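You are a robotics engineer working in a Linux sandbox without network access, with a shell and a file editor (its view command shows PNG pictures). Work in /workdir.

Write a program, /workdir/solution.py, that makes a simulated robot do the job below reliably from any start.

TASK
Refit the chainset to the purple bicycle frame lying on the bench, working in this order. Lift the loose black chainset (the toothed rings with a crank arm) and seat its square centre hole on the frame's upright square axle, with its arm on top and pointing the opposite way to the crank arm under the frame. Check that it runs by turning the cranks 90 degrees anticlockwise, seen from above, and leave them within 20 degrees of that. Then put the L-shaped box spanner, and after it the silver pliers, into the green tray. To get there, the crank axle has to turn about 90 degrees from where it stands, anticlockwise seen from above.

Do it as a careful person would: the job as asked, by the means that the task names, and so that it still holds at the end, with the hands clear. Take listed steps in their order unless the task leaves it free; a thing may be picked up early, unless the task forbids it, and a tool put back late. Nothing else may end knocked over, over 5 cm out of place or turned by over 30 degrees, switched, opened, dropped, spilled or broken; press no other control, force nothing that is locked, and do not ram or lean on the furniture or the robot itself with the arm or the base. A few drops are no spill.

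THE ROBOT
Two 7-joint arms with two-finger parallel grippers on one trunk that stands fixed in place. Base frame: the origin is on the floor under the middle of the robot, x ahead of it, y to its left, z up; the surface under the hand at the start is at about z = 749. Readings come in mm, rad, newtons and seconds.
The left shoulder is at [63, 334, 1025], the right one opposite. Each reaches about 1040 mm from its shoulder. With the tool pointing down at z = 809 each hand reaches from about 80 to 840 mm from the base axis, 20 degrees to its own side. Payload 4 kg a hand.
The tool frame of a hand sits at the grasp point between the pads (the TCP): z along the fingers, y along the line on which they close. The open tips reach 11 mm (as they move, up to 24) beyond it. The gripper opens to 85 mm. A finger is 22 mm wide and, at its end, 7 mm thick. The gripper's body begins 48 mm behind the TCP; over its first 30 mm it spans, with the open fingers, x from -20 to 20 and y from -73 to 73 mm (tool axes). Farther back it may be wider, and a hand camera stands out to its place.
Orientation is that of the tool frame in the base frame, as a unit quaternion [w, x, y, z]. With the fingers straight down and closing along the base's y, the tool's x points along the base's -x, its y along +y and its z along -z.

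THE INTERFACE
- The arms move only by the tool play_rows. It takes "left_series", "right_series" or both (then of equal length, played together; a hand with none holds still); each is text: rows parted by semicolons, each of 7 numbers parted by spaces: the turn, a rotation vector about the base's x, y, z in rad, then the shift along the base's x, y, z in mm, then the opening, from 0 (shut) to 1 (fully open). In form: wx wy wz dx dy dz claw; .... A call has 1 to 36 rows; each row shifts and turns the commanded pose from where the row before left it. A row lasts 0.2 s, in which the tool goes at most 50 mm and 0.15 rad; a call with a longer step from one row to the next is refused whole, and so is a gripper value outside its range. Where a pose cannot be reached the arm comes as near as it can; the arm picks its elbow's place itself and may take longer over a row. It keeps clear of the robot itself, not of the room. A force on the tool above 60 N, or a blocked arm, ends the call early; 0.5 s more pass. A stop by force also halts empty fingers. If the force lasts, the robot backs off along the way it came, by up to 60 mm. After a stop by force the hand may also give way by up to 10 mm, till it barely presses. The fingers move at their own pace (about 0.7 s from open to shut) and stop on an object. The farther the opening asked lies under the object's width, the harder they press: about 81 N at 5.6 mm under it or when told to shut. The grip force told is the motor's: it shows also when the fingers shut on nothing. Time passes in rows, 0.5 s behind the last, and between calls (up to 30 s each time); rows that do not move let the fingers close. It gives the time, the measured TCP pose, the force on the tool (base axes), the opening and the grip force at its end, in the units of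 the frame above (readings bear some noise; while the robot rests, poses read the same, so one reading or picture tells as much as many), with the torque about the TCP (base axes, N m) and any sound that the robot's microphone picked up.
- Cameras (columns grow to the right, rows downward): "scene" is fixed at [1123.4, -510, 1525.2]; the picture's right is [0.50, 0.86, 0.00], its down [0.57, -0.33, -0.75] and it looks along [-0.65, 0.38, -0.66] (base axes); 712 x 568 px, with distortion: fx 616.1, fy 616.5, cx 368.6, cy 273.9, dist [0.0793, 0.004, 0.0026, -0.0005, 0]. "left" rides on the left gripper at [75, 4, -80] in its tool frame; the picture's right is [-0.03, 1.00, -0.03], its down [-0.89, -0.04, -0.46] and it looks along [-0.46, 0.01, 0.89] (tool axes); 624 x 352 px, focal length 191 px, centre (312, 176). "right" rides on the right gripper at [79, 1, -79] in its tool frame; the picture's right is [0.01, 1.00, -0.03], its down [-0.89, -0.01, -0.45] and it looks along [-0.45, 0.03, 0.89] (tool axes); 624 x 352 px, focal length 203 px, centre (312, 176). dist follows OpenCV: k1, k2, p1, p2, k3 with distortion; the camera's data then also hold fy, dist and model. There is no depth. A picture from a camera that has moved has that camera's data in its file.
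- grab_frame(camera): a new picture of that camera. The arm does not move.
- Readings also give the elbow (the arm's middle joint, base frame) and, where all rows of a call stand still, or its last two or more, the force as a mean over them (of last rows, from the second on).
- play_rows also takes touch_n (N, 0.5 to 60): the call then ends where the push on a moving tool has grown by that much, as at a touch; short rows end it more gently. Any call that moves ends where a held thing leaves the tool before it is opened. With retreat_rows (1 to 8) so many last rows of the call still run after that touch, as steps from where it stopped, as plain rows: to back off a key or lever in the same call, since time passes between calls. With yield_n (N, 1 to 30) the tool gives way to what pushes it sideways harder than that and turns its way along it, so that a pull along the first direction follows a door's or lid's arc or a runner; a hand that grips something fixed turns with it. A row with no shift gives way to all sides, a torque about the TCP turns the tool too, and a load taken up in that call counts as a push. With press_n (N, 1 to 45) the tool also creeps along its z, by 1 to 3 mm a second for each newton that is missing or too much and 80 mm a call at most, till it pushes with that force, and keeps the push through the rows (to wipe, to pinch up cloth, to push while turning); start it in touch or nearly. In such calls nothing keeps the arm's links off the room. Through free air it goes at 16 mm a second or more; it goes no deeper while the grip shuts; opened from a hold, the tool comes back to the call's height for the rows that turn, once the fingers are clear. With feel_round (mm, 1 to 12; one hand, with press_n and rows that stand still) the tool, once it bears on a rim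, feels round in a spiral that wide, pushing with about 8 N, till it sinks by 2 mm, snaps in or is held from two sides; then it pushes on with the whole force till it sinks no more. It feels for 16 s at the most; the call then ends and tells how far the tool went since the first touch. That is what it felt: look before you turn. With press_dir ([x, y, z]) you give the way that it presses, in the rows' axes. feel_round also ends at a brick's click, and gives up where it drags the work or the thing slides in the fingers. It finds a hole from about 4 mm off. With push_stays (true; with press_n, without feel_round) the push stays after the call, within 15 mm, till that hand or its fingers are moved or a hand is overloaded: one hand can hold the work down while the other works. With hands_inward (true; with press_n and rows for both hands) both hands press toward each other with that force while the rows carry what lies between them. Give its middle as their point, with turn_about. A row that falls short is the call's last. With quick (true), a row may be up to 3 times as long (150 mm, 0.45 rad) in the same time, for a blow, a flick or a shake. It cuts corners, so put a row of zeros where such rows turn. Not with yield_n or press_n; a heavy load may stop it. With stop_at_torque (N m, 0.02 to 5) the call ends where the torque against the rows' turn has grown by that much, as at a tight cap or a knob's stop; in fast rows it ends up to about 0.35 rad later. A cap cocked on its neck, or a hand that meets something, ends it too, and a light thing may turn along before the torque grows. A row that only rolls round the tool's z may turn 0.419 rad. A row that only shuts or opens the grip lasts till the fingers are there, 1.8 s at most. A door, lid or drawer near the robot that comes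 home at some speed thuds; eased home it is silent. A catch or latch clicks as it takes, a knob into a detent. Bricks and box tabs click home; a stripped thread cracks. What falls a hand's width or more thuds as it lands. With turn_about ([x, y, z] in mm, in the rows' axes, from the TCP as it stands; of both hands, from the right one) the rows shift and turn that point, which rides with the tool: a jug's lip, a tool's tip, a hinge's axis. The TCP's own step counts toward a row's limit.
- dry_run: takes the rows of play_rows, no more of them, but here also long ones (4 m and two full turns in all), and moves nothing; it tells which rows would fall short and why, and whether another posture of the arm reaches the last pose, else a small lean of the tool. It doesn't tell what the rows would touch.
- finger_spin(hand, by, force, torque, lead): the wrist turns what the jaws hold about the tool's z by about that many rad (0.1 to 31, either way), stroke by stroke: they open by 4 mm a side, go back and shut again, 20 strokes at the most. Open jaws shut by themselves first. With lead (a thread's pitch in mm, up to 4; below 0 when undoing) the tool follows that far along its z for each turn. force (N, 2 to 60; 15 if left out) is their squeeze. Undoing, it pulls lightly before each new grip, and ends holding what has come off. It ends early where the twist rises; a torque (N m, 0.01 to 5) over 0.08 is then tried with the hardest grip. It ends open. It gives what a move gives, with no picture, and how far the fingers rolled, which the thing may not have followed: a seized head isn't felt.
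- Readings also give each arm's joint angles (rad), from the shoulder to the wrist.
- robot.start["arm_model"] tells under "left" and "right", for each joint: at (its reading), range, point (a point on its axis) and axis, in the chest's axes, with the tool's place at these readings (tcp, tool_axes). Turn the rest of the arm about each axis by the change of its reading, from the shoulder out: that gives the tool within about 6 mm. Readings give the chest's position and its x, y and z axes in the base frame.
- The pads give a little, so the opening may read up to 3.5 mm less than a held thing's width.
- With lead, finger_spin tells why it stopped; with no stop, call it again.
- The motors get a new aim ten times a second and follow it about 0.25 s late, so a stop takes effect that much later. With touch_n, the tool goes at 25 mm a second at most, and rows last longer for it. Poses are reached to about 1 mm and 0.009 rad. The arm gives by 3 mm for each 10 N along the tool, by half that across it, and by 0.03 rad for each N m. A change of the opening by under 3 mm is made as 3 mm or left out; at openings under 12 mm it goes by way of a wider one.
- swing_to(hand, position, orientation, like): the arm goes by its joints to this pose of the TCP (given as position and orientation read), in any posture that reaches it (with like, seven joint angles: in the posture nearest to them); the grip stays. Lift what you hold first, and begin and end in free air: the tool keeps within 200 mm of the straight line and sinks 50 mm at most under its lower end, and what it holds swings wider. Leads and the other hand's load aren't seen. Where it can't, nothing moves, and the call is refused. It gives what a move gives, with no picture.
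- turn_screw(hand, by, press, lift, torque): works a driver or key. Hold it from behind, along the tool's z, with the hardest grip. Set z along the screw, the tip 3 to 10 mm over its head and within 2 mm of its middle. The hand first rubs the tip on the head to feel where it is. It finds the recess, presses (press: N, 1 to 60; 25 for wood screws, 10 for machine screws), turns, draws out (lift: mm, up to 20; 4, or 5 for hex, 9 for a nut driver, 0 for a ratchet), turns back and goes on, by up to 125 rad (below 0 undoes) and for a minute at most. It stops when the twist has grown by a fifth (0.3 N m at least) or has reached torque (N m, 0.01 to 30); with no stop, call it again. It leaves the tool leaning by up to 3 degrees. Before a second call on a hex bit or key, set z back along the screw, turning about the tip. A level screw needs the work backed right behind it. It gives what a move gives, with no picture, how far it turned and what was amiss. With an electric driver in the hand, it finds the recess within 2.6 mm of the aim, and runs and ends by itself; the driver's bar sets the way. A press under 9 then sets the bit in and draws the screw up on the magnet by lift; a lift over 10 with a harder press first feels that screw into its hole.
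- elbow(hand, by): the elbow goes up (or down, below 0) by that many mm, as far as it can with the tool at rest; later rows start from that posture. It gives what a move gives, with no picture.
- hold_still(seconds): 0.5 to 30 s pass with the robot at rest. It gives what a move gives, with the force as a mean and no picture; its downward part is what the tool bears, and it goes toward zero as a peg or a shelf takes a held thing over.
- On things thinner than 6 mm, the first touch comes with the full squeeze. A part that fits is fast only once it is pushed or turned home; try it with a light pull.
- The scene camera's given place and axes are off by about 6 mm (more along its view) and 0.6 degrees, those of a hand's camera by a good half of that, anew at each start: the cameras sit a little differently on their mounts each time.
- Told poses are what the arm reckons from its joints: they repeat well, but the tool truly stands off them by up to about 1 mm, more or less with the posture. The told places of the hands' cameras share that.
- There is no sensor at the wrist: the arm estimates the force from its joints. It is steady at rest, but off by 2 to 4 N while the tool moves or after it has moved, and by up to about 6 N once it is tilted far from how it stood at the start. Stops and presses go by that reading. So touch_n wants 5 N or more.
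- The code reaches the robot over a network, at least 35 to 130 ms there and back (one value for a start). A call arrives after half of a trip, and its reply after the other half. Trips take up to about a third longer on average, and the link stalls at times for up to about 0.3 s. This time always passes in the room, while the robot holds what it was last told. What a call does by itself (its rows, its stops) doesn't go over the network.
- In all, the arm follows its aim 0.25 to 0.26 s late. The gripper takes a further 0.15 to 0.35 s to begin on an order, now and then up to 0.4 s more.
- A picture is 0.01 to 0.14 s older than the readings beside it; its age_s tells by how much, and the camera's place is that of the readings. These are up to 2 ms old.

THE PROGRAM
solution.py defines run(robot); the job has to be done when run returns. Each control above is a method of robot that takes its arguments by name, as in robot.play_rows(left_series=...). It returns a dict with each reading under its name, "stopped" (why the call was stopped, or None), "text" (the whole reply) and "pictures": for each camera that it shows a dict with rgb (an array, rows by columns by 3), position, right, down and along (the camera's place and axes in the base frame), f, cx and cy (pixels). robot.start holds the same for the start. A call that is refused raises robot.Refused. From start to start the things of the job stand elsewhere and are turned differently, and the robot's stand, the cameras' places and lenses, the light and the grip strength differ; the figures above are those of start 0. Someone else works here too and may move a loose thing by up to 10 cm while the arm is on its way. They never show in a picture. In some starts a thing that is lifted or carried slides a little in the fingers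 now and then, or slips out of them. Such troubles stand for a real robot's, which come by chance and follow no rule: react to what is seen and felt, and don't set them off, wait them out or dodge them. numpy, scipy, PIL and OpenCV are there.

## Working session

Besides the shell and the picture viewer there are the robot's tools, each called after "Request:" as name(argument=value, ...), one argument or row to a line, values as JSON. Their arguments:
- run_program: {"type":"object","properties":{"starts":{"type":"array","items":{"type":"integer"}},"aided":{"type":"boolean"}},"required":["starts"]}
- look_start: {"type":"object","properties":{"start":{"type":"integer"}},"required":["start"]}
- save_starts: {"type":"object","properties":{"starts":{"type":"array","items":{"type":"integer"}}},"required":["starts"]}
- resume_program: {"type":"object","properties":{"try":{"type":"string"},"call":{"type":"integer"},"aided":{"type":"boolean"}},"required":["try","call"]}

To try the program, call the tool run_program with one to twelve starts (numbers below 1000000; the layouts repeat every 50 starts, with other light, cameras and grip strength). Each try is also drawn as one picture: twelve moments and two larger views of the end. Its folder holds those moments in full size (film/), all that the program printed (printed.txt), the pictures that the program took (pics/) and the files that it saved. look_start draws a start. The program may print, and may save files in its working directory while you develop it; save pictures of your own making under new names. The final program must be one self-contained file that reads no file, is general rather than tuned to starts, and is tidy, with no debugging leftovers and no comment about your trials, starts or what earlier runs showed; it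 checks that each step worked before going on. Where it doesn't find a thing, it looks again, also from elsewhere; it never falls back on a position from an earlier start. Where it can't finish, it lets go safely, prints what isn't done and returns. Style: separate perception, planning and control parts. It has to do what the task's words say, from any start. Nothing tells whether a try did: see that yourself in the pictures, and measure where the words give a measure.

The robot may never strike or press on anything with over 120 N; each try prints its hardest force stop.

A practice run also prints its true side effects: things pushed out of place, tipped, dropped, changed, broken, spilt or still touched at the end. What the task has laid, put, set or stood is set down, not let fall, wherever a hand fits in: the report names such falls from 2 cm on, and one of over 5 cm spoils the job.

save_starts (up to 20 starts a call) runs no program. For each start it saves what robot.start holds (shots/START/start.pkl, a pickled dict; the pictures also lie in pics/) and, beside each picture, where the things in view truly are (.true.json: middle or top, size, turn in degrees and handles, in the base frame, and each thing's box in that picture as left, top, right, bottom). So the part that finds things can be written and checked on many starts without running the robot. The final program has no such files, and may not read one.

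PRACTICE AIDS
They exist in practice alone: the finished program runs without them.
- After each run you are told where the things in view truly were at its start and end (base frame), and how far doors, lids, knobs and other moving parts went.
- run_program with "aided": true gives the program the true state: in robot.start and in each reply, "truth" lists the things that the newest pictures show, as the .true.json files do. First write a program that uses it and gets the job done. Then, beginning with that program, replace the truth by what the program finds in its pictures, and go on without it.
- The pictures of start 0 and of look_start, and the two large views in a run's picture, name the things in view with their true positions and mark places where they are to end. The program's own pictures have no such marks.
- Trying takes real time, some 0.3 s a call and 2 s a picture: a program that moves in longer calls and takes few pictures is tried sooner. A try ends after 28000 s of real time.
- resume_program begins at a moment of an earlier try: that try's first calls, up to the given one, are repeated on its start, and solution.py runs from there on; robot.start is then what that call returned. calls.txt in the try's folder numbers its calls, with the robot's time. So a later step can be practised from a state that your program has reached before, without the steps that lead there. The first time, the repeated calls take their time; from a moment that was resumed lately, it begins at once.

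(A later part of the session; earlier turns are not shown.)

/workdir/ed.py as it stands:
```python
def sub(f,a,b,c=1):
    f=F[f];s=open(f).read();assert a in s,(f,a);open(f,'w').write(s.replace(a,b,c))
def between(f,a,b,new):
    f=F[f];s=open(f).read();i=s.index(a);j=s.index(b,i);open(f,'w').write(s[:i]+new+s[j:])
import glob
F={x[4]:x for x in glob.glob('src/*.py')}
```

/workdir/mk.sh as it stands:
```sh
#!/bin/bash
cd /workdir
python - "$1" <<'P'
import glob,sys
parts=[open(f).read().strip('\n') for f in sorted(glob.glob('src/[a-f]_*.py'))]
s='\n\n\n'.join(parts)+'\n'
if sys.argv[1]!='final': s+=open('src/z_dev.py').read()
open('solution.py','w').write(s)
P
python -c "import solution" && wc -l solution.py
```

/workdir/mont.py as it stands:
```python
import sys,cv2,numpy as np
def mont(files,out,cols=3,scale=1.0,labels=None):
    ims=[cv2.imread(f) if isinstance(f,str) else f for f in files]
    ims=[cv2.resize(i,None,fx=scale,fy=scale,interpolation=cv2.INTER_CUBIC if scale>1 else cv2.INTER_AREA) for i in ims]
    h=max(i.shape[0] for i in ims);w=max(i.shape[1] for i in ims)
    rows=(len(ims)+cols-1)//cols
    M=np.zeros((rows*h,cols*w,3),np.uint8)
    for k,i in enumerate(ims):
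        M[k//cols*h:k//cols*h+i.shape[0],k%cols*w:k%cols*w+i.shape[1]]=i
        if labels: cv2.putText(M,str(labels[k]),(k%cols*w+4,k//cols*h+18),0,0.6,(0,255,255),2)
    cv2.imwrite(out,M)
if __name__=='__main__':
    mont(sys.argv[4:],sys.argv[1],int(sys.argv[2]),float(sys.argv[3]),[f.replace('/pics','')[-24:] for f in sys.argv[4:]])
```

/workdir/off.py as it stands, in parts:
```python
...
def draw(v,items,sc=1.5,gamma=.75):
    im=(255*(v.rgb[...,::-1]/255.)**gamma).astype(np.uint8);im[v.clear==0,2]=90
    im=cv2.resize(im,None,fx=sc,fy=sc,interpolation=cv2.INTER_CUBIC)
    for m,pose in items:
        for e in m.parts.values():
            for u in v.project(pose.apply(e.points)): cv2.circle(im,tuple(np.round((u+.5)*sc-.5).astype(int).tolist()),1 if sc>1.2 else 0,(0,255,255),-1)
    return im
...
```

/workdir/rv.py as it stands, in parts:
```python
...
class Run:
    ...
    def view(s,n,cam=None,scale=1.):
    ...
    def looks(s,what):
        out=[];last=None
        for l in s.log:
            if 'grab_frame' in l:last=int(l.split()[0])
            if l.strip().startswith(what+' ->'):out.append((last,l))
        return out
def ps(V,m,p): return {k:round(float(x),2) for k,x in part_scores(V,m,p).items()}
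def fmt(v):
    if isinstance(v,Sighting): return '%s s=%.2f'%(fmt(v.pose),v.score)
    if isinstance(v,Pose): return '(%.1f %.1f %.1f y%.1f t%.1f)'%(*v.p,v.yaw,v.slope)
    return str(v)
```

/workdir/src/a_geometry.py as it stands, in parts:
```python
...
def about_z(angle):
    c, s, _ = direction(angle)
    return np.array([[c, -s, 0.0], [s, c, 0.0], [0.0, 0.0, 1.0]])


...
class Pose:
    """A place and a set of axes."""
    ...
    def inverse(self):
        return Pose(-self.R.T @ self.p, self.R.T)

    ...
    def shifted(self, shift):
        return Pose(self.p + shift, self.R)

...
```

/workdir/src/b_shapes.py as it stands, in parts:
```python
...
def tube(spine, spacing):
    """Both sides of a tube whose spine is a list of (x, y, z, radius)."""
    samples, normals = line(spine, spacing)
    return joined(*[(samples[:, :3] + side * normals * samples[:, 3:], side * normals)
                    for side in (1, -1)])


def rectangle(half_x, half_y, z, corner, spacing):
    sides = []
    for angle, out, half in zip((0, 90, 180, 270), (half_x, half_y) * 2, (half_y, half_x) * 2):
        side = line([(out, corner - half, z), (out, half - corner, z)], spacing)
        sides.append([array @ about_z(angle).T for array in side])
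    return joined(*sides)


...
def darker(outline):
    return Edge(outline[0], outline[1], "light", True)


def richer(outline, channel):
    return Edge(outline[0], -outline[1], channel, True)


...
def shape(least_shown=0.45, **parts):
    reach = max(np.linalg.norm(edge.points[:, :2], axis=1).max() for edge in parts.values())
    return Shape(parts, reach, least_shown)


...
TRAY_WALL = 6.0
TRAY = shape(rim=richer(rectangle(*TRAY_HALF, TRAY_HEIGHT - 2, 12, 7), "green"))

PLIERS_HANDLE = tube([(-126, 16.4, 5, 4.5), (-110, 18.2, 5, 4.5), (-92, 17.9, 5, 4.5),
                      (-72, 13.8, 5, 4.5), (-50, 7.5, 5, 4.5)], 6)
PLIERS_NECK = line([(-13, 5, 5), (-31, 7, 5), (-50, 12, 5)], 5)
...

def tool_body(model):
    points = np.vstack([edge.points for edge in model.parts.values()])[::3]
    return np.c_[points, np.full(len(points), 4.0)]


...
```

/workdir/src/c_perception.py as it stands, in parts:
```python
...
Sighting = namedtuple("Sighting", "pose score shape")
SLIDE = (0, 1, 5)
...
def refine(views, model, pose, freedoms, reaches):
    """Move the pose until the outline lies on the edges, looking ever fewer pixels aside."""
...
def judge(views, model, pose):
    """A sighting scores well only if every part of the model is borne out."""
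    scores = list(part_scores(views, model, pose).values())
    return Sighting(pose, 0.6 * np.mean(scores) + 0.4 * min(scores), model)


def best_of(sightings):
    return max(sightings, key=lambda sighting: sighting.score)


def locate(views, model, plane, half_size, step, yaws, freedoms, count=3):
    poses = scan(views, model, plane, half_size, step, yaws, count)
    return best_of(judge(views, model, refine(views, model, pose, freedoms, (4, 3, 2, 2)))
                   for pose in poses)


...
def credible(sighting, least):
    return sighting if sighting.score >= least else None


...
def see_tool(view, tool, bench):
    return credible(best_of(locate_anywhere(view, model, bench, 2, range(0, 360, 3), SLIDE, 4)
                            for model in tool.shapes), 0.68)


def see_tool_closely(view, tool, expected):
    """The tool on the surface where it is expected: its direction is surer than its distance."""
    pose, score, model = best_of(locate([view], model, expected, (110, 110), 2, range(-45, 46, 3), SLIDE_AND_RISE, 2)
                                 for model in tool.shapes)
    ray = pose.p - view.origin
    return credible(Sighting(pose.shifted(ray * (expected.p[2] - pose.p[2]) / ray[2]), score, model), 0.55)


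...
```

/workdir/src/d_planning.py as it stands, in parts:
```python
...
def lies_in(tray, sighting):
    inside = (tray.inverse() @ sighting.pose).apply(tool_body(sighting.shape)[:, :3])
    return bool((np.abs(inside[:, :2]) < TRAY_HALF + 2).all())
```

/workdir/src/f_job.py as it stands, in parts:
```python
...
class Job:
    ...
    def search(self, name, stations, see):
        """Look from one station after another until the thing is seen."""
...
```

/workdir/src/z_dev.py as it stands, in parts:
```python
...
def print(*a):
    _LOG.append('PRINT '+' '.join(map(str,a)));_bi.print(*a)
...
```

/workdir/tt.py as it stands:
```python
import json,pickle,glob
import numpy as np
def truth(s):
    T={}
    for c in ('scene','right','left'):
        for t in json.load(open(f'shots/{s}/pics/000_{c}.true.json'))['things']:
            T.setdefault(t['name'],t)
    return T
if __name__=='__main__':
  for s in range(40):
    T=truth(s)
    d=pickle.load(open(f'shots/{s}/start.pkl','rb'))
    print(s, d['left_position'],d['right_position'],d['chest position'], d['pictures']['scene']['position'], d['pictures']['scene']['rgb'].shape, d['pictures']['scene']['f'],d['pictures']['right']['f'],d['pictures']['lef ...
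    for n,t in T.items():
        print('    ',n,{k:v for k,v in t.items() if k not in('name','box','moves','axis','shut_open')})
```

```bash
cd /workdir && ./mk.sh && cat src/c_perception.py && cat rv.py off.py
```

```text
1416 solution.py
# ======================================================================================
# Perception
# ======================================================================================

Sighting = namedtuple("Sighting", "pose score shape")
SLIDE = (0, 1, 5)
SLIDE_AND_RISE = (0, 1, 2, 5)
ALL_WAYS = (0, 1, 2, 3, 4, 5)
BENCH_GUESS = 749.0


def ramp(values, low, high):
    return np.clip((values - low) / (high - low), 0.0, 1.0)


def colour_channels(rgb):
    """Brightness and hues, scaled so that a clear edge is a step of about 1 or more."""
    red, green, blue = cv2.split(cv2.GaussianBlur(rgb, (0, 0), 0.8))
    total = red + green + blue + 30.0
    return {"light": np.sqrt(cv2.GaussianBlur(rgb.mean(axis=2), (0, 0), 0.6) + 4.0),
            "purple": 3.0 * ramp((blue - green) / total, 0.02, 0.09),
            "green": 3.0 * ramp((green - red) / total, 0.04, 0.11),
            "cool": 30.0 * (blue - np.maximum(red, green)) / total}


class View:
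    """One picture with its camera's geometry and a mask of what is not hidden in it."""

    def __init__(self, picture, correction=(0.0, 0.0, 0.0), scale=1.0):
        self.origin = np.array(picture["position"], float) + correction
        self.axes = np.array([picture["right"], picture["down"], picture["along"]], float)
        self.focal = scale * np.array([picture["f"], picture.get("fy", picture["f"])], float)
        self.centre = scale * (np.array([picture["cx"], picture["cy"]], float) + 0.5) - 0.5
        self.distortion = picture.get("dist")
        self.channels = colour_channels(cv2.resize(np.asarray(picture["rgb"], np.float32), None, fx=scale, fy=scale,
                                                   interpolation=cv2.INTER_AREA))
        self.clear = np.zeros(self.channels["light"].shape, np.uint8)
        self.clear[2:-2, 2:-2] = 1

    def project(self, points):
        local = (np.asarray(points, float) - self.origin) @ self.axes.T
        flat = local[..., :2] / np.maximum(local[..., 2:], 1.0)
        if self.distortion is not None:
            k1, k2, p1, p2 = self.distortion[:4]
            x, y = flat[..., :1], flat[..., 1:]
            r2 = x * x + y * y
            flat = flat * (1 + k1 * r2 + k2 * r2 ** 2 + 2 * (p1 * y + p2 * x)) + r2 * [p2, p1]
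        return np.clip(flat * self.focal + self.centre, -1e4, 1e4)

    def hide(self, blocks):
        """Mask out what lies behind these convex blocks."""
        for corners in blocks:
            corners = corners[(corners - self.origin) @ self.axes[2] > 5.0]
            if len(corners) > 2:
                hull = cv2.convexHull(np.round(self.project(corners)).astype(np.int32))
                cv2.fillConvexPoly(self.clear, hull, 0)

    def sample(self, channel, pixels, order=1):
        return map_coordinates(self.channels[channel], [pixels[..., 1], pixels[..., 0]],
                               order=order, mode="nearest")

    def shows(self, pixels):
        return map_coordinates(self.clear, [pixels[..., 1], pixels[..., 0]], order=0) > 0

    def trace(self, edge, pose):
        """Where an edge falls in the picture, and its unit normals there."""
        points, normals = pose.apply(edge.points), edge.normals @ pose.R.T
        pixels = self.project(points)
        along = self.project(points + np.cross(pose.R[:, 2], normals)) - pixels
        across = along[:, ::-1] * [1, -1] / (np.linalg.norm(along, axis=1, keepdims=True) + 1e-9)
        outward = ((self.project(points + normals) - pixels) * across).sum(axis=1, keepdims=True)
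        return pixels, np.where(outward < 0, -across, across)


def edge_directions(gradient, signed, softness):
    """Gradients (complex) cut to about unit length; unsigned ones have their angle doubled."""
    size = np.abs(gradient) + 1e-9
    return (gradient / size) ** (1 if signed else 2) * size / np.hypot(size, softness)


def edge_field(views, grid, channel, signed):
    """Edge directions on a flat grid of points, averaged over the views that show them."""
    total, count = 0.0, 0.0
    for view in views:
        pixels = view.project(grid)
        plan = cv2.GaussianBlur(view.sample(channel, pixels), (0, 0), 0.8)
        shown = cv2.erode(view.shows(pixels).astype(np.uint8), np.ones((3, 3), np.uint8))
        along_x, along_y = np.gradient(plan)
        total = total + shown * edge_directions(along_x + 1j * along_y, signed, 0.15)
        count = count + shown
    return (total / np.maximum(count, 1.0)).astype(np.complex64)


def scan(views, model, plane, half_size, step, yaws, count=1):
    """The poses in a patch of a plane at which the model's outline fits the views best."""
    margin = int(model.reach / step) + 2
    cells = [2 * int(half / step) + 1 for half in half_size]
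    xs, ys = [(np.arange(n + 2 * margin) - n // 2 - margin) * step for n in cells]
    grid = np.stack(np.meshgrid(xs, ys, [0.0], indexing="ij"), axis=-1)[:, :, 0]
    fields, responses = {}, {}

    def response(edge, z, angle):
        layer = (edge.channel, edge.signed, 4 * step * round(z / (4 * step)))
        sector = round(angle * (1 if edge.signed else 2) / 22.5) % 16
        if layer not in fields:
            fields[layer] = edge_field(views, plane.apply(grid + layer[2] * UP), *layer[:2])
        if (layer, sector) not in responses:
            c, s, _ = 100 * direction(22.5 * sector)
            responses[layer, sector] = (c * fields[layer].real + s * fields[layer].imag).astype(np.int8)
        return responses[layer, sector]

    best, best_yaw = np.full(cells, -np.inf), np.zeros(cells)
    for yaw in yaws:
        score = np.zeros(cells, np.int16)
        for edge in model.parts.values():
            offsets = np.round(edge.points @ about_z(yaw).T / step).astype(int) + margin
            angles = np.degrees(np.arctan2(edge.normals[:, 1], edge.normals[:, 0])) + yaw
            for (i, j, _), z, angle in zip(offsets.tolist(), edge.points[:, 2].tolist(), angles.tolist()):
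                score += response(edge, z, angle)[i:i + cells[0], j:j + cells[1]]
        best_yaw[score > best] = yaw
        best = np.maximum(best, score)

    poses = []
    for _ in range(count):
        i, j = np.unravel_index(best.argmax(), best.shape)
        poses.append(plane @ Pose([xs[i + margin], ys[j + margin], 0.0], about_z(best_yaw[i, j])))
        best[max(i - 15, 0):i + 16, max(j - 15, 0):j + 16] = -np.inf
    return poses


def edge_offsets(view, edge, pixels, normals, reach):
    """For each outline point: how many pixels away the picture's edge lies, and its weight."""
    steps = np.arange(-reach - 0.5, reach + 0.6, 0.25)
    profile = view.sample(edge.channel, pixels[:, None] + normals[:, None] * steps[:, None], order=2)
    slope, steps = profile[:, 4:] - profile[:, :-4], steps[2:-2]
    slope = slope if edge.signed else np.abs(slope)
    peak = (slope * (1 - 0.4 * (steps / (reach + 1)) ** 2)).argmax(axis=1)
    near = np.abs(np.arange(len(steps)) - peak[:, None]) <= 3
    peak = np.where(near, slope, -np.inf).argmax(axis=1)
    inside = (peak > 0) & (peak < len(steps) - 1)
    peak = np.clip(peak, 1, len(steps) - 2)
    before, top, after = (slope[np.arange(len(peak)), peak + k] for k in (-1, 0, 1))
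    fine = np.clip(0.5 * (before - after) / np.minimum(before - 2 * top + after, -1e-6), -1, 1)
    offsets = steps[peak] + 0.25 * fine
    shown = view.shows(pixels) & view.shows(pixels + normals * offsets[:, None])
    return offsets, ramp(top, 0.08, 0.4) * inside * shown


def refine(views, model, pose, freedoms, reaches):
    """Move the pose until the outline lies on the edges, looking ever fewer pixels aside."""
    freedoms = list(freedoms)
    units = np.array([1.0, 1.0, 1.0] + [1.0 / model.reach] * 3)
    for reach in reaches:
        slopes, offsets, weights = [], [], []
        for view, edge in itertools.product(views, model.parts.values()):
            pixels, normals = view.trace(edge, pose)
            offset, weight = edge_offsets(view, edge, pixels, normals, reach)
            points = pose.apply(edge.points)
            moved = [view.project(points + twist[:3] + np.cross(twist[3:], points - pose.p))
                     for twist in np.diag(units)[freedoms]]
            slopes.append(((np.array(moved) - pixels) * normals).sum(axis=2).T)
            offsets.append(offset)
            weights.append(weight)
        slopes, offsets, weights = np.vstack(slopes), np.hstack(offsets), np.hstack(weights)
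        change = np.zeros(len(freedoms))
        for tolerance in reach * np.array([0.6, 0.4, 0.25, 0.18, 0.18]):
            trust = weights / (1 + ((offsets - slopes @ change) / tolerance) ** 2)
            normal = slopes.T @ (slopes * trust[:, None]) + 0.02 * np.eye(len(freedoms))
            change = np.linalg.solve(normal, slopes.T @ (trust * offsets))
        twist = np.zeros(6)
        twist[freedoms] = change * units[freedoms]
        pose = Pose(pose.p + twist[:3], rotation(twist[3:]) @ pose.R)
    return pose


def part_scores(views, model, pose):
    """For each part of the model, how well the views bear it out: 0 not at all, 1 fully."""
    scores = {}
    for name, edge in model.parts.items():
        total, shown_count = 0.0, 0.0
        for view in views:
            pixels, normals = view.trace(edge, pose)
            spots = pixels + normals * np.array([-0.6, 0.0, 0.6])[:, None, None]
            across, along = [view.sample(edge.channel, spots + way) - view.sample(edge.channel, spots - way)
                             for way in (normals, normals[:, ::-1] * [1, -1])]
            match = edge_directions(across + 1j * along, edge.signed, 0.3).real.max(axis=0)
            shown = view.shows(pixels)
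            total += match[shown].sum()
            shown_count += shown.sum()
        scores[name] = total / max(shown_count, model.least_shown * len(edge.points))
    return scores


def judge(views, model, pose):
    """A sighting scores well only if every part of the model is borne out."""
    scores = list(part_scores(views, model, pose).values())
    return Sighting(pose, 0.6 * np.mean(scores) + 0.4 * min(scores), model)


def best_of(sightings):
    return max(sightings, key=lambda sighting: sighting.score)


def locate(views, model, plane, half_size, step, yaws, freedoms, count=3):
    poses = scan(views, model, plane, half_size, step, yaws, count)
    return best_of(judge(views, model, refine(views, model, pose, freedoms, (4, 3, 2, 2)))
                   for pose in poses)


def locate_anywhere(view, model, height, step, yaws, freedoms, count=3):
    """Search all of the bench that the arms can reach and that the view may show."""
    middle = np.clip(view.origin[1], -250.0, 250.0)
    return locate([view], model, Pose([560.0, middle, height]), (360, 560), step, yaws, freedoms, count)


def credible(sighting, least):
    return sighting if sighting.score >= least else None


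def see_frame(view):
    height = BENCH_GUESS + AXLE_HEIGHT
    return credible(locate_anywhere(view, FRAME, height, 4, range(0, 360, 2), SLIDE_AND_RISE, 2), 0.3)


def see_axle(views, frame):
    """The top of the axle, turned so that x is the flat that faces along the lower crank."""
    square = best_of(locate(views, AXLE, frame.shifted(rise * UP), (24, 24), 0.7, range(0, 90, 5),
                            SLIDE_AND_RISE, 1) for rise in range(-30, 31, 6))
    crank = locate(views, LOWER_CRANK, square.pose, (2, 2), 2,
                   [flat + aside for flat in range(0, 360, 90) for aside in range(-8, 9)], (5,), 1)
    quarters = round(wrap(crank.pose.yaw - square.pose.yaw) / 90)
    pose = square.pose @ Pose([0, 0, 0], about_z(90 * quarters))
    return credible(crank, 0.3) and credible(Sighting(pose, square.score, AXLE), 0.5)


def settle_chainset(view, model, guess, yaws):
    """Fit the ring, then its turn; if it doesn't fit as guessed, try it leaning every way."""
    def fit(pose, freedoms):
        pose = refine([view], RING, pose, freedoms, (8, 6, 4, 3, 2))
        pose = scan([view], model, pose, (4, 4), 1.3, yaws)[0]
        return judge([view], model, refine([view], model, pose, ALL_WAYS, (3, 2, 2, 1.5, 1.5)))

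    sighting = fit(guess, (0, 1, 2))
    for lean in (0.25, 0.5):
        if sighting.score < 0.75:
            sighting = best_of([sighting] + [fit(guess @ Pose([0, 0, 0], rotation(lean * direction(way))), range(5))
                                             for way in range(0, 360, 60)])
    return sighting


def see_chainset(view, bench):
    rings = [locate_anywhere(view, RING, bench + HUB_DEPTH + rise, 3, [0], (0, 1, 2), 2)
             for rise in range(-10, 171, 15)]
    sightings = []
    while rings and len(sightings) < 3 and not any(sighting.score > 0.75 for sighting in sightings):
        guess = best_of(rings).pose
        sightings.append(settle_chainset(view, CHAINSET_FAR, guess, np.arange(0, 360, 1.5)))
        rings = [ring for ring in rings if not ring.pose.is_near(guess, 40, 180)]
    return credible(best_of(sightings), 0.55)


def see_chainset_closely(view, model, expected):
    """The chainset's pose to a fraction of a millimetre, from just above its hub.

    If it isn't just where expected, it is sought higher and lower, and dipping as it may in the jaws.
    """
    def fit(pose):
        return judge([view], model, refine([view], model, pose, ALL_WAYS, (4, 3, 2, 2, 1.5, 1.5)))

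    sighting = fit(expected)
    guesses = [(rise, 0) for rise in range(-24, 25, 3)] + list(itertools.product((0, -3, -6), (-3, 3, 6, 9, 12, 16)))
    for rise, dip in sorted(guesses, key=lambda guess: abs(guess[0]) + abs(guess[1])):
        if part_scores([view], model, sighting.pose)["studs"] > 0.9:
            break
        guess = Pose(expected.p + rise * UP, rotation(-np.radians(dip) * view.axes[0]) @ expected.R)
        sighting = best_of([sighting, fit(scan([view], model, guess, (24, 24), 1.2, np.arange(-9, 10, 1.5))[0])])
    return credible(sighting, 0.55)


def see_tray(view, bench):
    return credible(locate_anywhere(view, TRAY, bench, 3, range(0, 180, 2), SLIDE, 1), 0.5)


def see_tray_again(view, known):
    """The tray where it was, unless the view plainly shows it elsewhere."""
    same = judge([view], TRAY, refine([view], TRAY, known, SLIDE, (8, 5, 3, 2)))
    moved = locate([view], TRAY, known, (120, 120), 3, range(-40, 41, 2), SLIDE, 1)
    return credible(moved if moved.score > same.score + 0.08 else same, 0.4)


def see_tool(view, tool, bench):
    return credible(best_of(locate_anywhere(view, model, bench, 2, range(0, 360, 3), SLIDE, 4)
                            for model in tool.shapes), 0.68)


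def see_tool_closely(view, tool, expected):
    """The tool on the surface where it is expected: its direction is surer than its distance."""
    pose, score, model = best_of(locate([view], model, expected, (110, 110), 2, range(-45, 46, 3), SLIDE_AND_RISE, 2)
                                 for model in tool.shapes)
    ray = pose.p - view.origin
    return credible(Sighting(pose.shifted(ray * (expected.p[2] - pose.p[2]) / ray[2]), score, model), 0.55)


def clutter(view, points):
    """How far the bench at these points strays from one even colour; inf if it isn't in view."""
    pixels = view.project(points)
    if not view.shows(pixels).all():
        return np.inf
    return np.ptp(view.sample("cool", pixels)) + 0.2 * np.ptp(view.sample("light", pixels))


from off import *
from PIL import Image
import os
class Run:
    def __init__(s,n,st='*'):
        s.dir=glob.glob('runs/%03d_start%s'%(int(n),st))[0];s.rec=pickle.load(open(s.dir+'/rec.pkl','rb'));s.log=open(s.dir+'/log.txt').read().split('\n')
    def view(s,n,cam=None,scale=1.):
        read={}
        for k,name,a,r in s.rec[:n+1]:
            if isinstance(r,dict): read.update(r)
        cam=cam or a['camera'];p=dict(r['pictures'][cam]);files=[f for f in sorted(glob.glob(s.dir+'/pics/*.png')) if '/000_' not in f];idx=[x[0] for x in s.rec if x[1]=='grab_frame']
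        p['rgb']=np.array(Image.open(files[idx.index(n)] if n else f'{s.dir}/pics/000_{cam}.png').convert('RGB'))
        p['position']=np.array(p['position'])+a.get('err',0);v=mkview(p,read,cam,scale);v.read=read;v.truth={t['name']:t for t in read.get('truth',[])}
        if cam!='scene':v.hand=Pose(read[cam+'_position'],qR(read[cam+'_orientation']))
        return v
    def looks(s,what):
        out=[];last=None
        for l in s.log:
            if 'grab_frame' in l:last=int(l.split()[0])
            if l.strip().startswith(what+' ->'):out.append((last,l))
        return out
def ps(V,m,p): return {k:round(float(x),2) for k,x in part_scores(V,m,p).items()}
def fmt(v):
    if isinstance(v,Sighting): return '%s s=%.2f'%(fmt(v.pose),v.score)
    if isinstance(v,Pose): return '(%.1f %.1f %.1f y%.1f t%.1f)'%(*v.p,v.yaw,v.slope)
    return str(v)
import sys,time,pickle,glob
src=''.join(open(f).read() for f in sorted(glob.glob('/workdir/src/[a-f]_*.py')))
exec(src)
from tt import truth
from mont import mont
np.set_printoptions(precision=1,suppress=True,linewidth=180)
def qR(q): return Rotation.from_quat([q[1],q[2],q[3],q[0]]).as_matrix()
def mkview(p,read,cam,scale=1.):
    v=View(p,scale=scale);v.rgb=cv2.resize(p['rgb'],None,fx=scale,fy=scale,interpolation=cv2.INTER_AREA)
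    if cam!='scene':
        T=Pose(read[cam+'_position'],qR(read[cam+'_orientation']))
        v.hide([T.apply(b) for b in gripper_blocks(read[cam+'_opening'])])
    return v
def startviews(s):
    d=pickle.load(open(f'shots/{s}/start.pkl','rb'))
    return {c:mkview(p,d,c) for c,p in d['pictures'].items()}
def draw(v,items,sc=1.5,gamma=.75):
    im=(255*(v.rgb[...,::-1]/255.)**gamma).astype(np.uint8);im[v.clear==0,2]=90
    im=cv2.resize(im,None,fx=sc,fy=sc,interpolation=cv2.INTER_CUBIC)
    for m,pose in items:
        for e in m.parts.values():
            for u in v.project(pose.apply(e.points)): cv2.circle(im,tuple(np.round((u+.5)*sc-.5).astype(int).tolist()),1 if sc>1.2 else 0,(0,255,255),-1)
    return im
PLIERS=SILVER_PLIERS.shapes[0]
```

```bash
cd /workdir && cat mont.py; cat > t10.py <<'EOF'
from rv import *
import re
ims=[]
for s in (29,2,4):
    R=Run(13,s)
    for n,l in R.looks('see_tray_again'):
        v=R.view(n);m=re.search(r'\((\S+) (\S+) (\S+) y(\S+)',l)
        P=Pose([float(x) for x in m.groups()[:3]],about_z(float(m.group(4)))) if m else Pose([518.2,252.9,758],about_z(175.6))
        im=draw(v,[(TRAY,P)],1.0);cv2.putText(im,f'{s}:{n}',(5,20),0,.6,(0,0,255),2);ims.append(im)
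im=np.vstack([np.hstack(ims[i:i+2]) for i in range(0,8,2)]);cv2.imwrite('v/t10.png',im)
EOF
python3 t10.py
```

```text
import sys,cv2,numpy as np
def mont(files,out,cols=3,scale=1.0,labels=None):
    ims=[cv2.imread(f) if isinstance(f,str) else f for f in files]
    ims=[cv2.resize(i,None,fx=scale,fy=scale,interpolation=cv2.INTER_CUBIC if scale>1 else cv2.INTER_AREA) for i in ims]
    h=max(i.shape[0] for i in ims);w=max(i.shape[1] for i in ims)
    rows=(len(ims)+cols-1)//cols
    M=np.zeros((rows*h,cols*w,3),np.uint8)
    for k,i in enumerate(ims):
        M[k//cols*h:k//cols*h+i.shape[0],k%cols*w:k%cols*w+i.shape[1]]=i
        if labels: cv2.putText(M,str(labels[k]),(k%cols*w+4,k//cols*h+18),0,0.6,(0,255,255),2)
    cv2.imwrite(out,M)
if __name__=='__main__':
    mont(sys.argv[4:],sys.argv[1],int(sys.argv[2]),float(sys.argv[3]),[f.replace('/pics','')[-24:] for f in sys.argv[4:]])
```

View /workdir/v/t10.png

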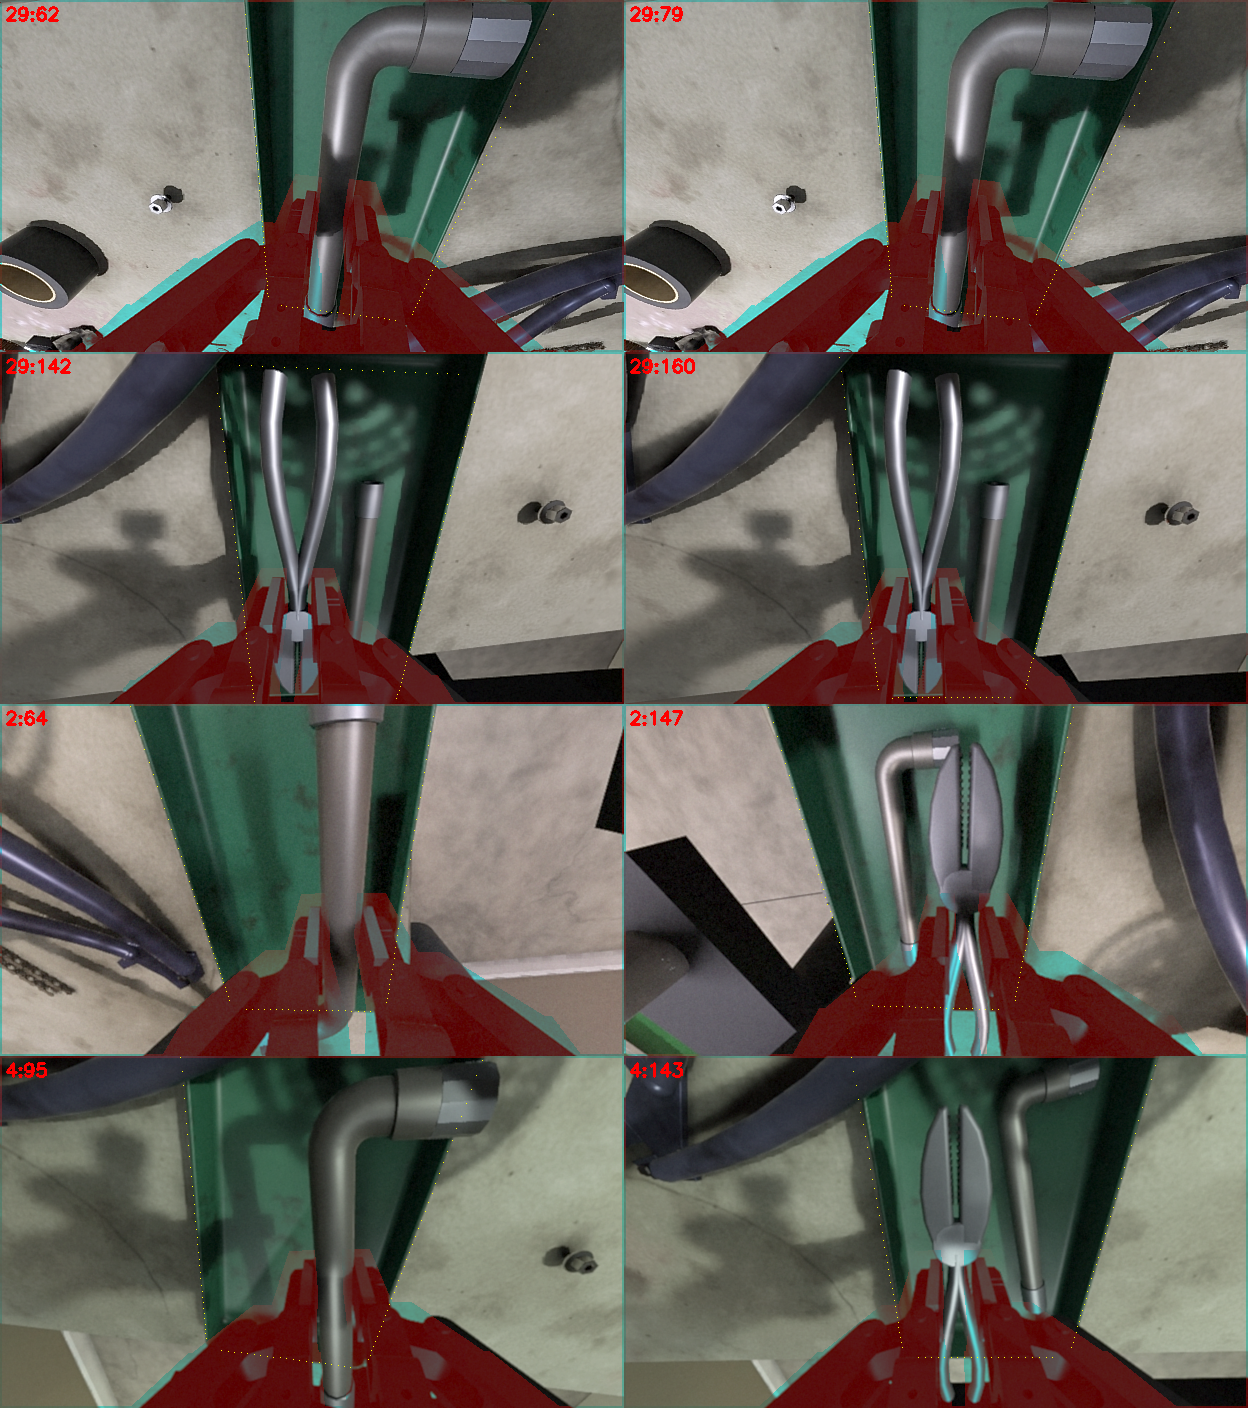

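```bash
cd /workdir && cat > t10.py <<'EOF'
from rv import *
R=Run(13,2)
v=R.view(70,scale=.5);E=Pose([458.6,386.5,759.6],about_z(-102.9))
out=[]
for m in BOX_SPANNER.shapes:
    p=refine([v],m,E,SLIDE_AND_RISE,(4,3,2,2));print(fmt(judge([v],m,p)),ps([v],m,p));out.append(draw(v,[(m,p)],2))
s=see_tool_closely(v,BOX_SPANNER,E);print(fmt(s),ps([v],s.shape,s.pose));out.append(draw(v,[(s.shape,s.pose)],2))
v=R.view(72);s=see_tool_closely(v,BOX_SPANNER,E);print(fmt(s));out.append(draw(v,[(s.shape,s.pose)],1))
mont(out,'v/t10.png',2)
EOF
python3 t10.py
```

```text
(458.5 375.2 775.1 y-102.9 t0.0) s=0.44 {'shaft': 0.52, 'socket': 0.29, 'bend': 0.56, 'leg': 0.81}
(458.9 378.1 770.1 y-102.8 t0.0) s=0.36 {'shaft': 0.49, 'socket': 0.43, 'bend': 0.28, 'leg': 0.41}
(474.5 454.6 759.6 y-101.0 t0.0) s=0.57 {'shaft': 0.53, 'socket': 0.68, 'bend': 0.7, 'leg': 0.49}
(459.6 383.4 759.6 y-102.9 t0.0) s=0.66
```

View /workdir/v/t10.png

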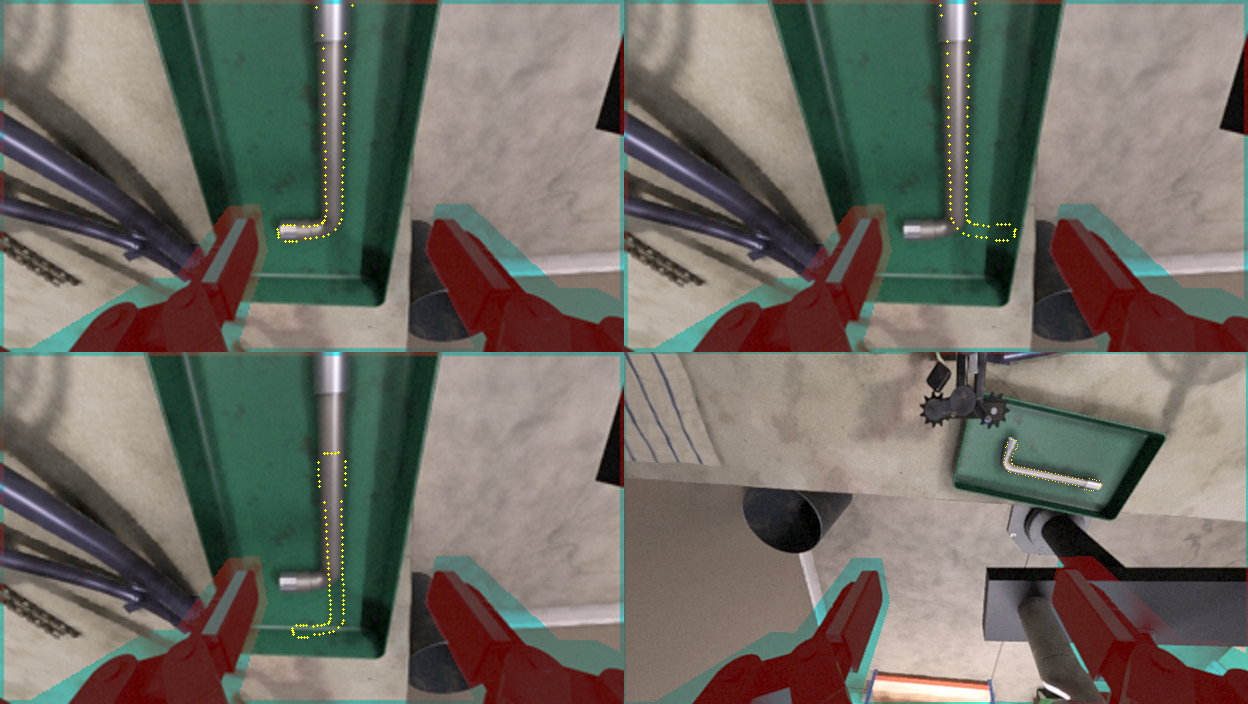

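```bash
cd /workdir && cat > e1.py <<'EOF'
from ed import *
sub('b','''TRAY = shape(rim=richer(rectangle(*TRAY_HALF, TRAY_HEIGHT - 2, 12, 7), "green"))
''','''TRAY = shape(rim=richer(rectangle(*TRAY_HALF, TRAY_HEIGHT - 2, 12, 7), "green"))
LONG_SIDES = tube([(end * (TRAY_HALF[0] - 20), 0, TRAY_HEIGHT - 2, TRAY_HALF[1]) for end in (-1, 1)], 5)
TRAY_NEAR = shape(0.3, hue=richer(LONG_SIDES, "green"), shade=darker(LONG_SIDES))
''')
sub('b','''def tool_body(model):''','''def on_green(model):
    """A tool as it looks on the tray's floor."""
    return shape(**{name: richer(edge, "green") for name, edge in model.parts.items()})


def tool_body(model):''')
between('c','def see_tray_again','def see_tool(view','''def see_tray_closely(view, known):
    """The tray from just above it, where its long sides show but its ends may not."""
    pose, score, model = locate([view], TRAY_NEAR, known, (0, 120), 2, range(-30, 31), SLIDE, 1)
    lengthwise = pose.R[:, 0] * (pose.R[:, 0] @ (known.p - pose.p))
    return credible(Sighting(pose.shifted(lengthwise), score, model), 0.3)


''')
sub('c','''def see_tool_closely(''','''def see_tool_in_tray(view, tool, tray):
    floor = tray.shifted(TRAY_FLOOR * UP)
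    return credible(best_of(locate([view], on_green(model), floor, TRAY_HALF, 2, range(0, 360, 3), SLIDE, 2)
                            for model in tool.shapes), 0.6)


def see_tool_closely(''')
EOF
python3 e1.py; grep -n "def see_tool\|def see_tray" src/c_perception.py
cat > t10.py <<'EOF'
from rv import *
import rv,off,re
off.credible=lambda s,l:s
def P(l):
    m=re.search(r'\((\S+) (\S+) (\S+) y(\S+)',l)
    return m and Pose([float(x) for x in m.groups()[:3]],about_z(float(m.group(4))))
for r,s in [(13,29),(13,2),(13,4),(13,0),(13,5),(13,37),(11,3),(11,1)]:
    R=Run(r,s);trays=R.looks('see_tray');close=R.looks('see_tool_closely')
    for n,l in R.looks('see_tray_again'):
        K=P([x for k,x in trays if k<n][-1]);v=R.view(n)
        t=see_tray_closely(v,K);print(s,n,'tray',fmt(K.inverse()@t.pose),'%.2f'%t.score,ps([v],t.shape,t.pose))
        nx=[k for k,x in close if n<k<n+9]
        if nx:
            v=R.view(nx[0],scale=.5)
            print('   close',[fmt(see_tool_in_tray(v,T,t.pose)) for T in (BOX_SPANNER,SILVER_PLIERS)],v.hand.p)
    for n,l in (trays[0],trays[-1]):
        v=R.view(n);print('   far',n,[fmt(see_tool_in_tray(v,T,P(l))) for T in (BOX_SPANNER,SILVER_PLIERS)])
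EOF
time python3 t10.py
```

```text
280:def see_tray(view, bench):
284:def see_tray_closely(view, known):
291:def see_tool(view, tool, bench):
296:def see_tool_in_tray(view, tool, tray):
302:def see_tool_closely(view, tool, expected):
29 62 tray (0.3 9.4 0.0 y-1.7 t0.0) 0.52 {'hue': 0.47, 'shade': 0.64}
29 79 tray (0.0 10.2 0.0 y-0.1 t0.0) 0.57 {'hue': 0.53, 'shade': 0.65}
   close ['(477.0 226.3 761.0 y-4.8 t0.0) s=0.75', '(496.4 228.3 761.0 y162.4 t0.0) s=0.39'] [479.2 226.  877.5]
29 142 tray (0.1 7.3 0.0 y-0.5 t0.0) 0.88 {'hue': 0.95, 'shade': 0.85}
29 160 tray (0.0 7.1 0.0 y-0.3 t0.0) 0.90 {'hue': 0.95, 'shade': 0.87}
   close ['(470.9 225.5 761.0 y-3.8 t0.0) s=0.62', '(510.0 279.8 761.0 y174.1 t0.0) s=0.80'] [533.7 276.7 878.2]
   far 52 ['(433.9 202.2 761.0 y-1.8 t0.0) s=0.48', '(554.5 193.5 761.0 y7.7 t0.0) s=0.49']
   far 150 ['(471.7 231.9 761.0 y-7.2 t0.0) s=0.68', '(529.6 220.3 761.0 y-6.6 t0.0) s=0.58']
2 64 tray (0.0 -2.3 0.0 y0.7 t0.0) 0.99 {'hue': 0.99, 'shade': 0.99}
   close ['(465.7 388.9 759.6 y-103.8 t0.0) s=0.58', '(453.1 346.3 759.6 y76.8 t0.0) s=0.43'] [458.4 387.  878.7]
2 147 tray (0.0 -1.6 0.0 y0.9 t0.0) 0.73 {'hue': 0.65, 'shade': 0.92}
   close ['(445.6 312.2 759.6 y76.8 t0.0) s=0.57', '(511.3 385.5 759.6 y75.2 t0.0) s=0.89'] [507.2 367.9 887.5]
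   far 54 ['(393.0 287.5 759.6 y75.6 t0.0) s=0.46', '(569.1 478.3 759.6 y70.4 t0.0) s=0.45']
   far 119 ['(464.4 385.0 759.6 y-103.7 t0.0) s=0.60', '(442.5 312.9 759.6 y-113.8 t0.0) s=0.48']
4 95 tray (-0.0 6.8 0.0 y0.3 t0.0) 0.74 {'hue': 0.86, 'shade': 0.68}
   close ['(558.5 214.0 759.2 y-169.1 t0.0) s=0.69', '(494.2 203.5 759.2 y11.3 t0.0) s=0.39'] [557.2 217.1 874.6]
4 143 tray (0.0 6.1 0.0 y-0.3 t0.0) 0.70 {'hue': 0.67, 'shade': 0.75}
   close ['(558.6 213.8 759.2 y-169.4 t0.0) s=0.62', '(573.3 266.8 759.2 y-2.1 t0.0) s=0.96'] [551.  269.4 874.6]
   far 57 ['(416.0 270.6 759.2 y-92.0 t0.0) s=0.32', '(417.0 277.6 759.2 y75.6 t0.0) s=0.44']
   far 133 ['(554.9 216.4 759.2 y-168.8 t0.0) s=0.43', '(570.2 215.6 759.2 y-168.6 t0.0) s=0.48']
0 64 tray (0.0 2.7 0.0 y-0.6 t0.0) 0.75 {'hue': 0.76, 'shade': 0.75}
   close ['(419.7 305.7 750.9 y98.6 t0.0) s=0.56', '(351.5 188.3 750.9 y-93.5 t0.0) s=0.69'] [426.7 307.  867.3]
0 102 tray (0.0 1.0 0.0 y-0.1 t0.0) 0.97 {'hue': 0.97, 'shade': 0.97}
   close ['(418.8 310.2 750.9 y99.4 t0.0) s=0.62', '(373.2 308.6 750.9 y-80.3 t0.0) s=0.98'] [369.8 325.7 868.9]
   far 54 ['(346.1 212.6 750.9 y99.5 t0.0) s=0.51', '(338.0 246.1 750.9 y86.8 t0.0) s=0.45']
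   far 87 ['(415.9 310.6 750.9 y98.6 t0.0) s=0.59', '(419.9 271.6 750.9 y-91.3 t0.0) s=0.50']
5 62 tray (-0.0 3.9 0.0 y0.4 t0.0) 0.89 {'hue': 0.95, 'shade': 0.87}
   close ['(510.4 298.0 745.6 y93.7 t0.0) s=0.68', '(513.0 309.5 745.6 y-86.7 t0.0) s=0.40'] [513.  298.6 861.9]
5 115 tray (-0.0 4.6 0.0 y0.1 t0.0) 0.93 {'hue': 0.99, 'shade': 0.91}
   close ['(509.2 305.9 745.6 y93.3 t0.0) s=0.51', '(458.0 299.4 745.6 y-87.0 t0.0) s=0.83'] [456.5 326.  861.2]
   far 52 ['(426.1 178.3 745.6 y90.9 t0.0) s=0.40', '(416.3 185.0 745.6 y-81.3 t0.0) s=0.39']
   far 104 ['(515.1 299.8 745.6 y93.4 t0.0) s=0.64', '(514.4 293.6 745.6 y-94.9 t0.0) s=0.46']
37 62 tray (-0.0 5.3 0.0 y0.1 t0.0) 0.84 {'hue': 0.91, 'shade': 0.82}
   close ['(490.5 324.0 760.9 y127.7 t0.0) s=0.69', '(473.6 353.4 760.9 y113.3 t0.0) s=0.42'] [492.9 324.5 878.9]
37 97 tray (0.0 4.1 0.0 y-0.1 t0.0) 0.98 {'hue': 0.99, 'shade': 0.98}
   close ['(492.5 327.5 760.9 y128.3 t0.0) s=0.72', '(451.7 292.2 760.9 y-51.1 t0.0) s=0.98'] [437.9 307.9 878.9]
   far 52 ['(407.6 256.3 760.9 y128.9 t0.0) s=0.61', '(492.8 167.4 760.9 y-65.3 t0.0) s=0.53']
   far 70 ['(491.0 327.3 760.9 y128.1 t0.0) s=0.89', '(489.4 170.3 760.9 y-66.8 t0.0) s=0.47']
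3 63 tray (-0.1 -2.4 0.0 y-1.8 t0.0) 0.53 {'hue': 0.42, 'shade': 0.78}
   close ['(503.7 208.5 744.7 y-167.2 t0.0) s=0.53', '(483.9 206.9 744.7 y11.6 t0.0) s=0.48'] [496.9 205.1 862. ]
3 85 tray (-0.1 -5.0 0.0 y-0.7 t0.0) 0.48 {'hue': 0.46, 'shade': 0.51}
   close ['(502.2 206.8 744.7 y-168.7 t0.0) s=0.70', '(438.5 134.4 744.7 y-167.6 t0.0) s=0.95'] [458.4 140.6 862.4]
   far 53 ['(348.9 146.4 744.7 y-75.4 t0.0) s=0.33', '(348.2 154.5 744.7 y87.3 t0.0) s=0.46']
   far 75 ['(422.0 180.6 744.7 y10.8 t0.0) s=0.51', '(348.0 160.4 744.7 y87.0 t0.0) s=0.45']
1 64 tray (-0.0 1.9 0.0 y0.1 t0.0) 0.50 {'hue': 0.44, 'shade': 0.63}
   close ['(397.0 509.7 760.6 y-72.7 t0.0) s=0.68', '(316.8 648.0 760.6 y177.3 t0.0) s=0.31'] [398.2 508.6 877.5]
1 99 tray (0.0 -2.3 0.0 y1.1 t0.0) 0.56 {'hue': 0.51, 'shade': 0.68}
   close ['(399.4 508.2 760.6 y-72.9 t0.0) s=0.65', '(452.5 516.0 760.6 y107.4 t0.0) s=0.70'] [458.8 494.  877.6]
   far 41 ['(454.1 368.1 760.6 y17.2 t0.0) s=0.34', '(487.4 373.9 760.6 y-158.9 t0.0) s=0.37']
   far 72 ['(402.6 507.2 760.6 y-73.9 t0.0) s=0.84', '(407.2 486.7 760.6 y104.8 t0.0) s=0.45']
real	0m35.546s
user	0m34.757s
sys	0m0.262s
```

```bash
cd /workdir && cat > t11.py <<'EOF'
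from rv import *
import rv,off,re
off.credible=lambda s,l:s
cc=off.colour_channels
def cc2(rgb):
    d=cc(rgb);red,green,blue=cv2.split(cv2.GaussianBlur(rgb,(0,0),0.8));total=red+green+blue+30
    d['A']=15*(green-red)/total
    d['B']=-np.sqrt(red+4)
    d['C']=15*(green-red)/total-0.5*np.sqrt(red+4)
    d['D']=-d['cool']
    return d
off.colour_channels=cc2
def P(l):
    m=re.search(r'\((\S+) (\S+) (\S+) y(\S+)',l)
    return m and Pose([float(x) for x in m.groups()[:3]],about_z(float(m.group(4))))
cases=[]
for r,s in [(13,29),(13,2),(13,4),(13,0),(13,5),(13,37),(11,3),(11,1)]:
    R=Run(r,s);trays=R.looks('see_tray');close=R.looks('see_tool_closely');k0=0
    for n,l in R.looks('see_tray_again'):
        K=P([x for k,x in trays if k<n][-1])
        nx=[k for k,x in close if n<k<n+9]
        if nx: k0+=1;cases.append(('close',R.view(nx[0],scale=.5),K,(1,0) if k0==1 else (None,1)))
    for (n,l),t in zip((trays[0],trays[-1]),((0,0),(1,0))): cases.append(('far',R.view(n),P(l),t))
for ch in 'ABCD':
    off.on_green=lambda model: shape(**{name: Edge(edge[0],-edge[1],ch,True) for name, edge in model.parts.items()})
    res={}
    for kind,v,K,t in cases:
        for T,x in zip((BOX_SPANNER,SILVER_PLIERS),t):
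            if x is None: continue
            g=see_tool_in_tray(v,T,K);res.setdefault((kind,T.name,x),[]).append(round(g.score,2) if lies_in(K,g) or x else 0)
    print(ch)
    for k in sorted(res): print('  ',k,np.array(res[k])*100)
EOF
time python3 t11.py
```

```text
A
   ('close', 'box spanner', 1) [75. 77. 63. 89. 90. 85. 74. 79.]
   ('close', 'pliers', 0) [ 0. 66. 40. 50. 49. 48.  0.  0.]
   ('close', 'pliers', 1) [89. 95. 88. 98. 90. 98. 96. 90.]
   ('far', 'box spanner', 0) [ 0.  0.  0. 46. 56.  0.  0.  0.]
   ('far', 'box spanner', 1) [89. 81. 45. 86. 89. 91. 68. 92.]
   ('far', 'pliers', 0) [ 0. 63.  0. 48.  0. 51.  0. 44.  0.  0.  0. 53.  0. 55.  0. 52.]
B
   ('close', 'box spanner', 1) [89. 95. 81. 70. 85. 65. 45. 92.]
   ('close', 'pliers', 0) [65. 54. 48. 53. 62. 58. 59. 49.]
   ('close', 'pliers', 1) [93. 99. 98. 98. 95. 99. 99. 96.]
   ('far', 'box spanner', 0) [ 0.  0. 47. 43.  0. 41. 48.  0.]
   ('far', 'box spanner', 1) [86. 85. 61. 93. 64. 60. 47. 88.]
   ('far', 'pliers', 0) [ 0. 57.  0. 50.  0.  0.  0. 51.  0.  0. 42. 56.  0.  0.  0. 48.]
C
   ('close', 'box spanner', 1) [94. 95. 73. 76. 70. 85. 63. 97.]
   ('close', 'pliers', 0) [60. 54. 54. 61. 53. 55. 57. 52.]
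   ('close', 'pliers', 1) [97. 99. 98. 99. 97. 99. 99. 98.]
   ('far', 'box spanner', 0) [ 0.  0. 42.  0. 50.  0.  0.  0.]
   ('far', 'box spanner', 1) [94. 89. 59. 94. 96. 91. 72. 96.]
   ('far', 'pliers', 0) [ 0. 59.  0. 53.  0. 62.  0. 53.  0.  0. 44. 53.  0. 54.  0. 53.]
D
   ('close', 'box spanner', 1) [81. 56. 65. 66. 91. 85. 64. 82.]
   ('close', 'pliers', 0) [52. 62. 48.  0. 47. 46. 60. 45.]
   ('close', 'pliers', 1) [92. 90. 93. 98. 95. 99. 90. 96.]
   ('far', 'box spanner', 0) [42. 48.  0.  0. 59.  0.  0.  0.]
   ('far', 'box spanner', 1) [82. 65. 49. 81. 90. 92. 60. 90.]
   ('far', 'pliers', 0) [ 0.  0.  0. 51.  0. 45.  0.  0.  0.  0.  0. 57.  0. 53.  0. 51.]
real	2m6.170s
user	2m4.844s
sys	0m0.191s
```

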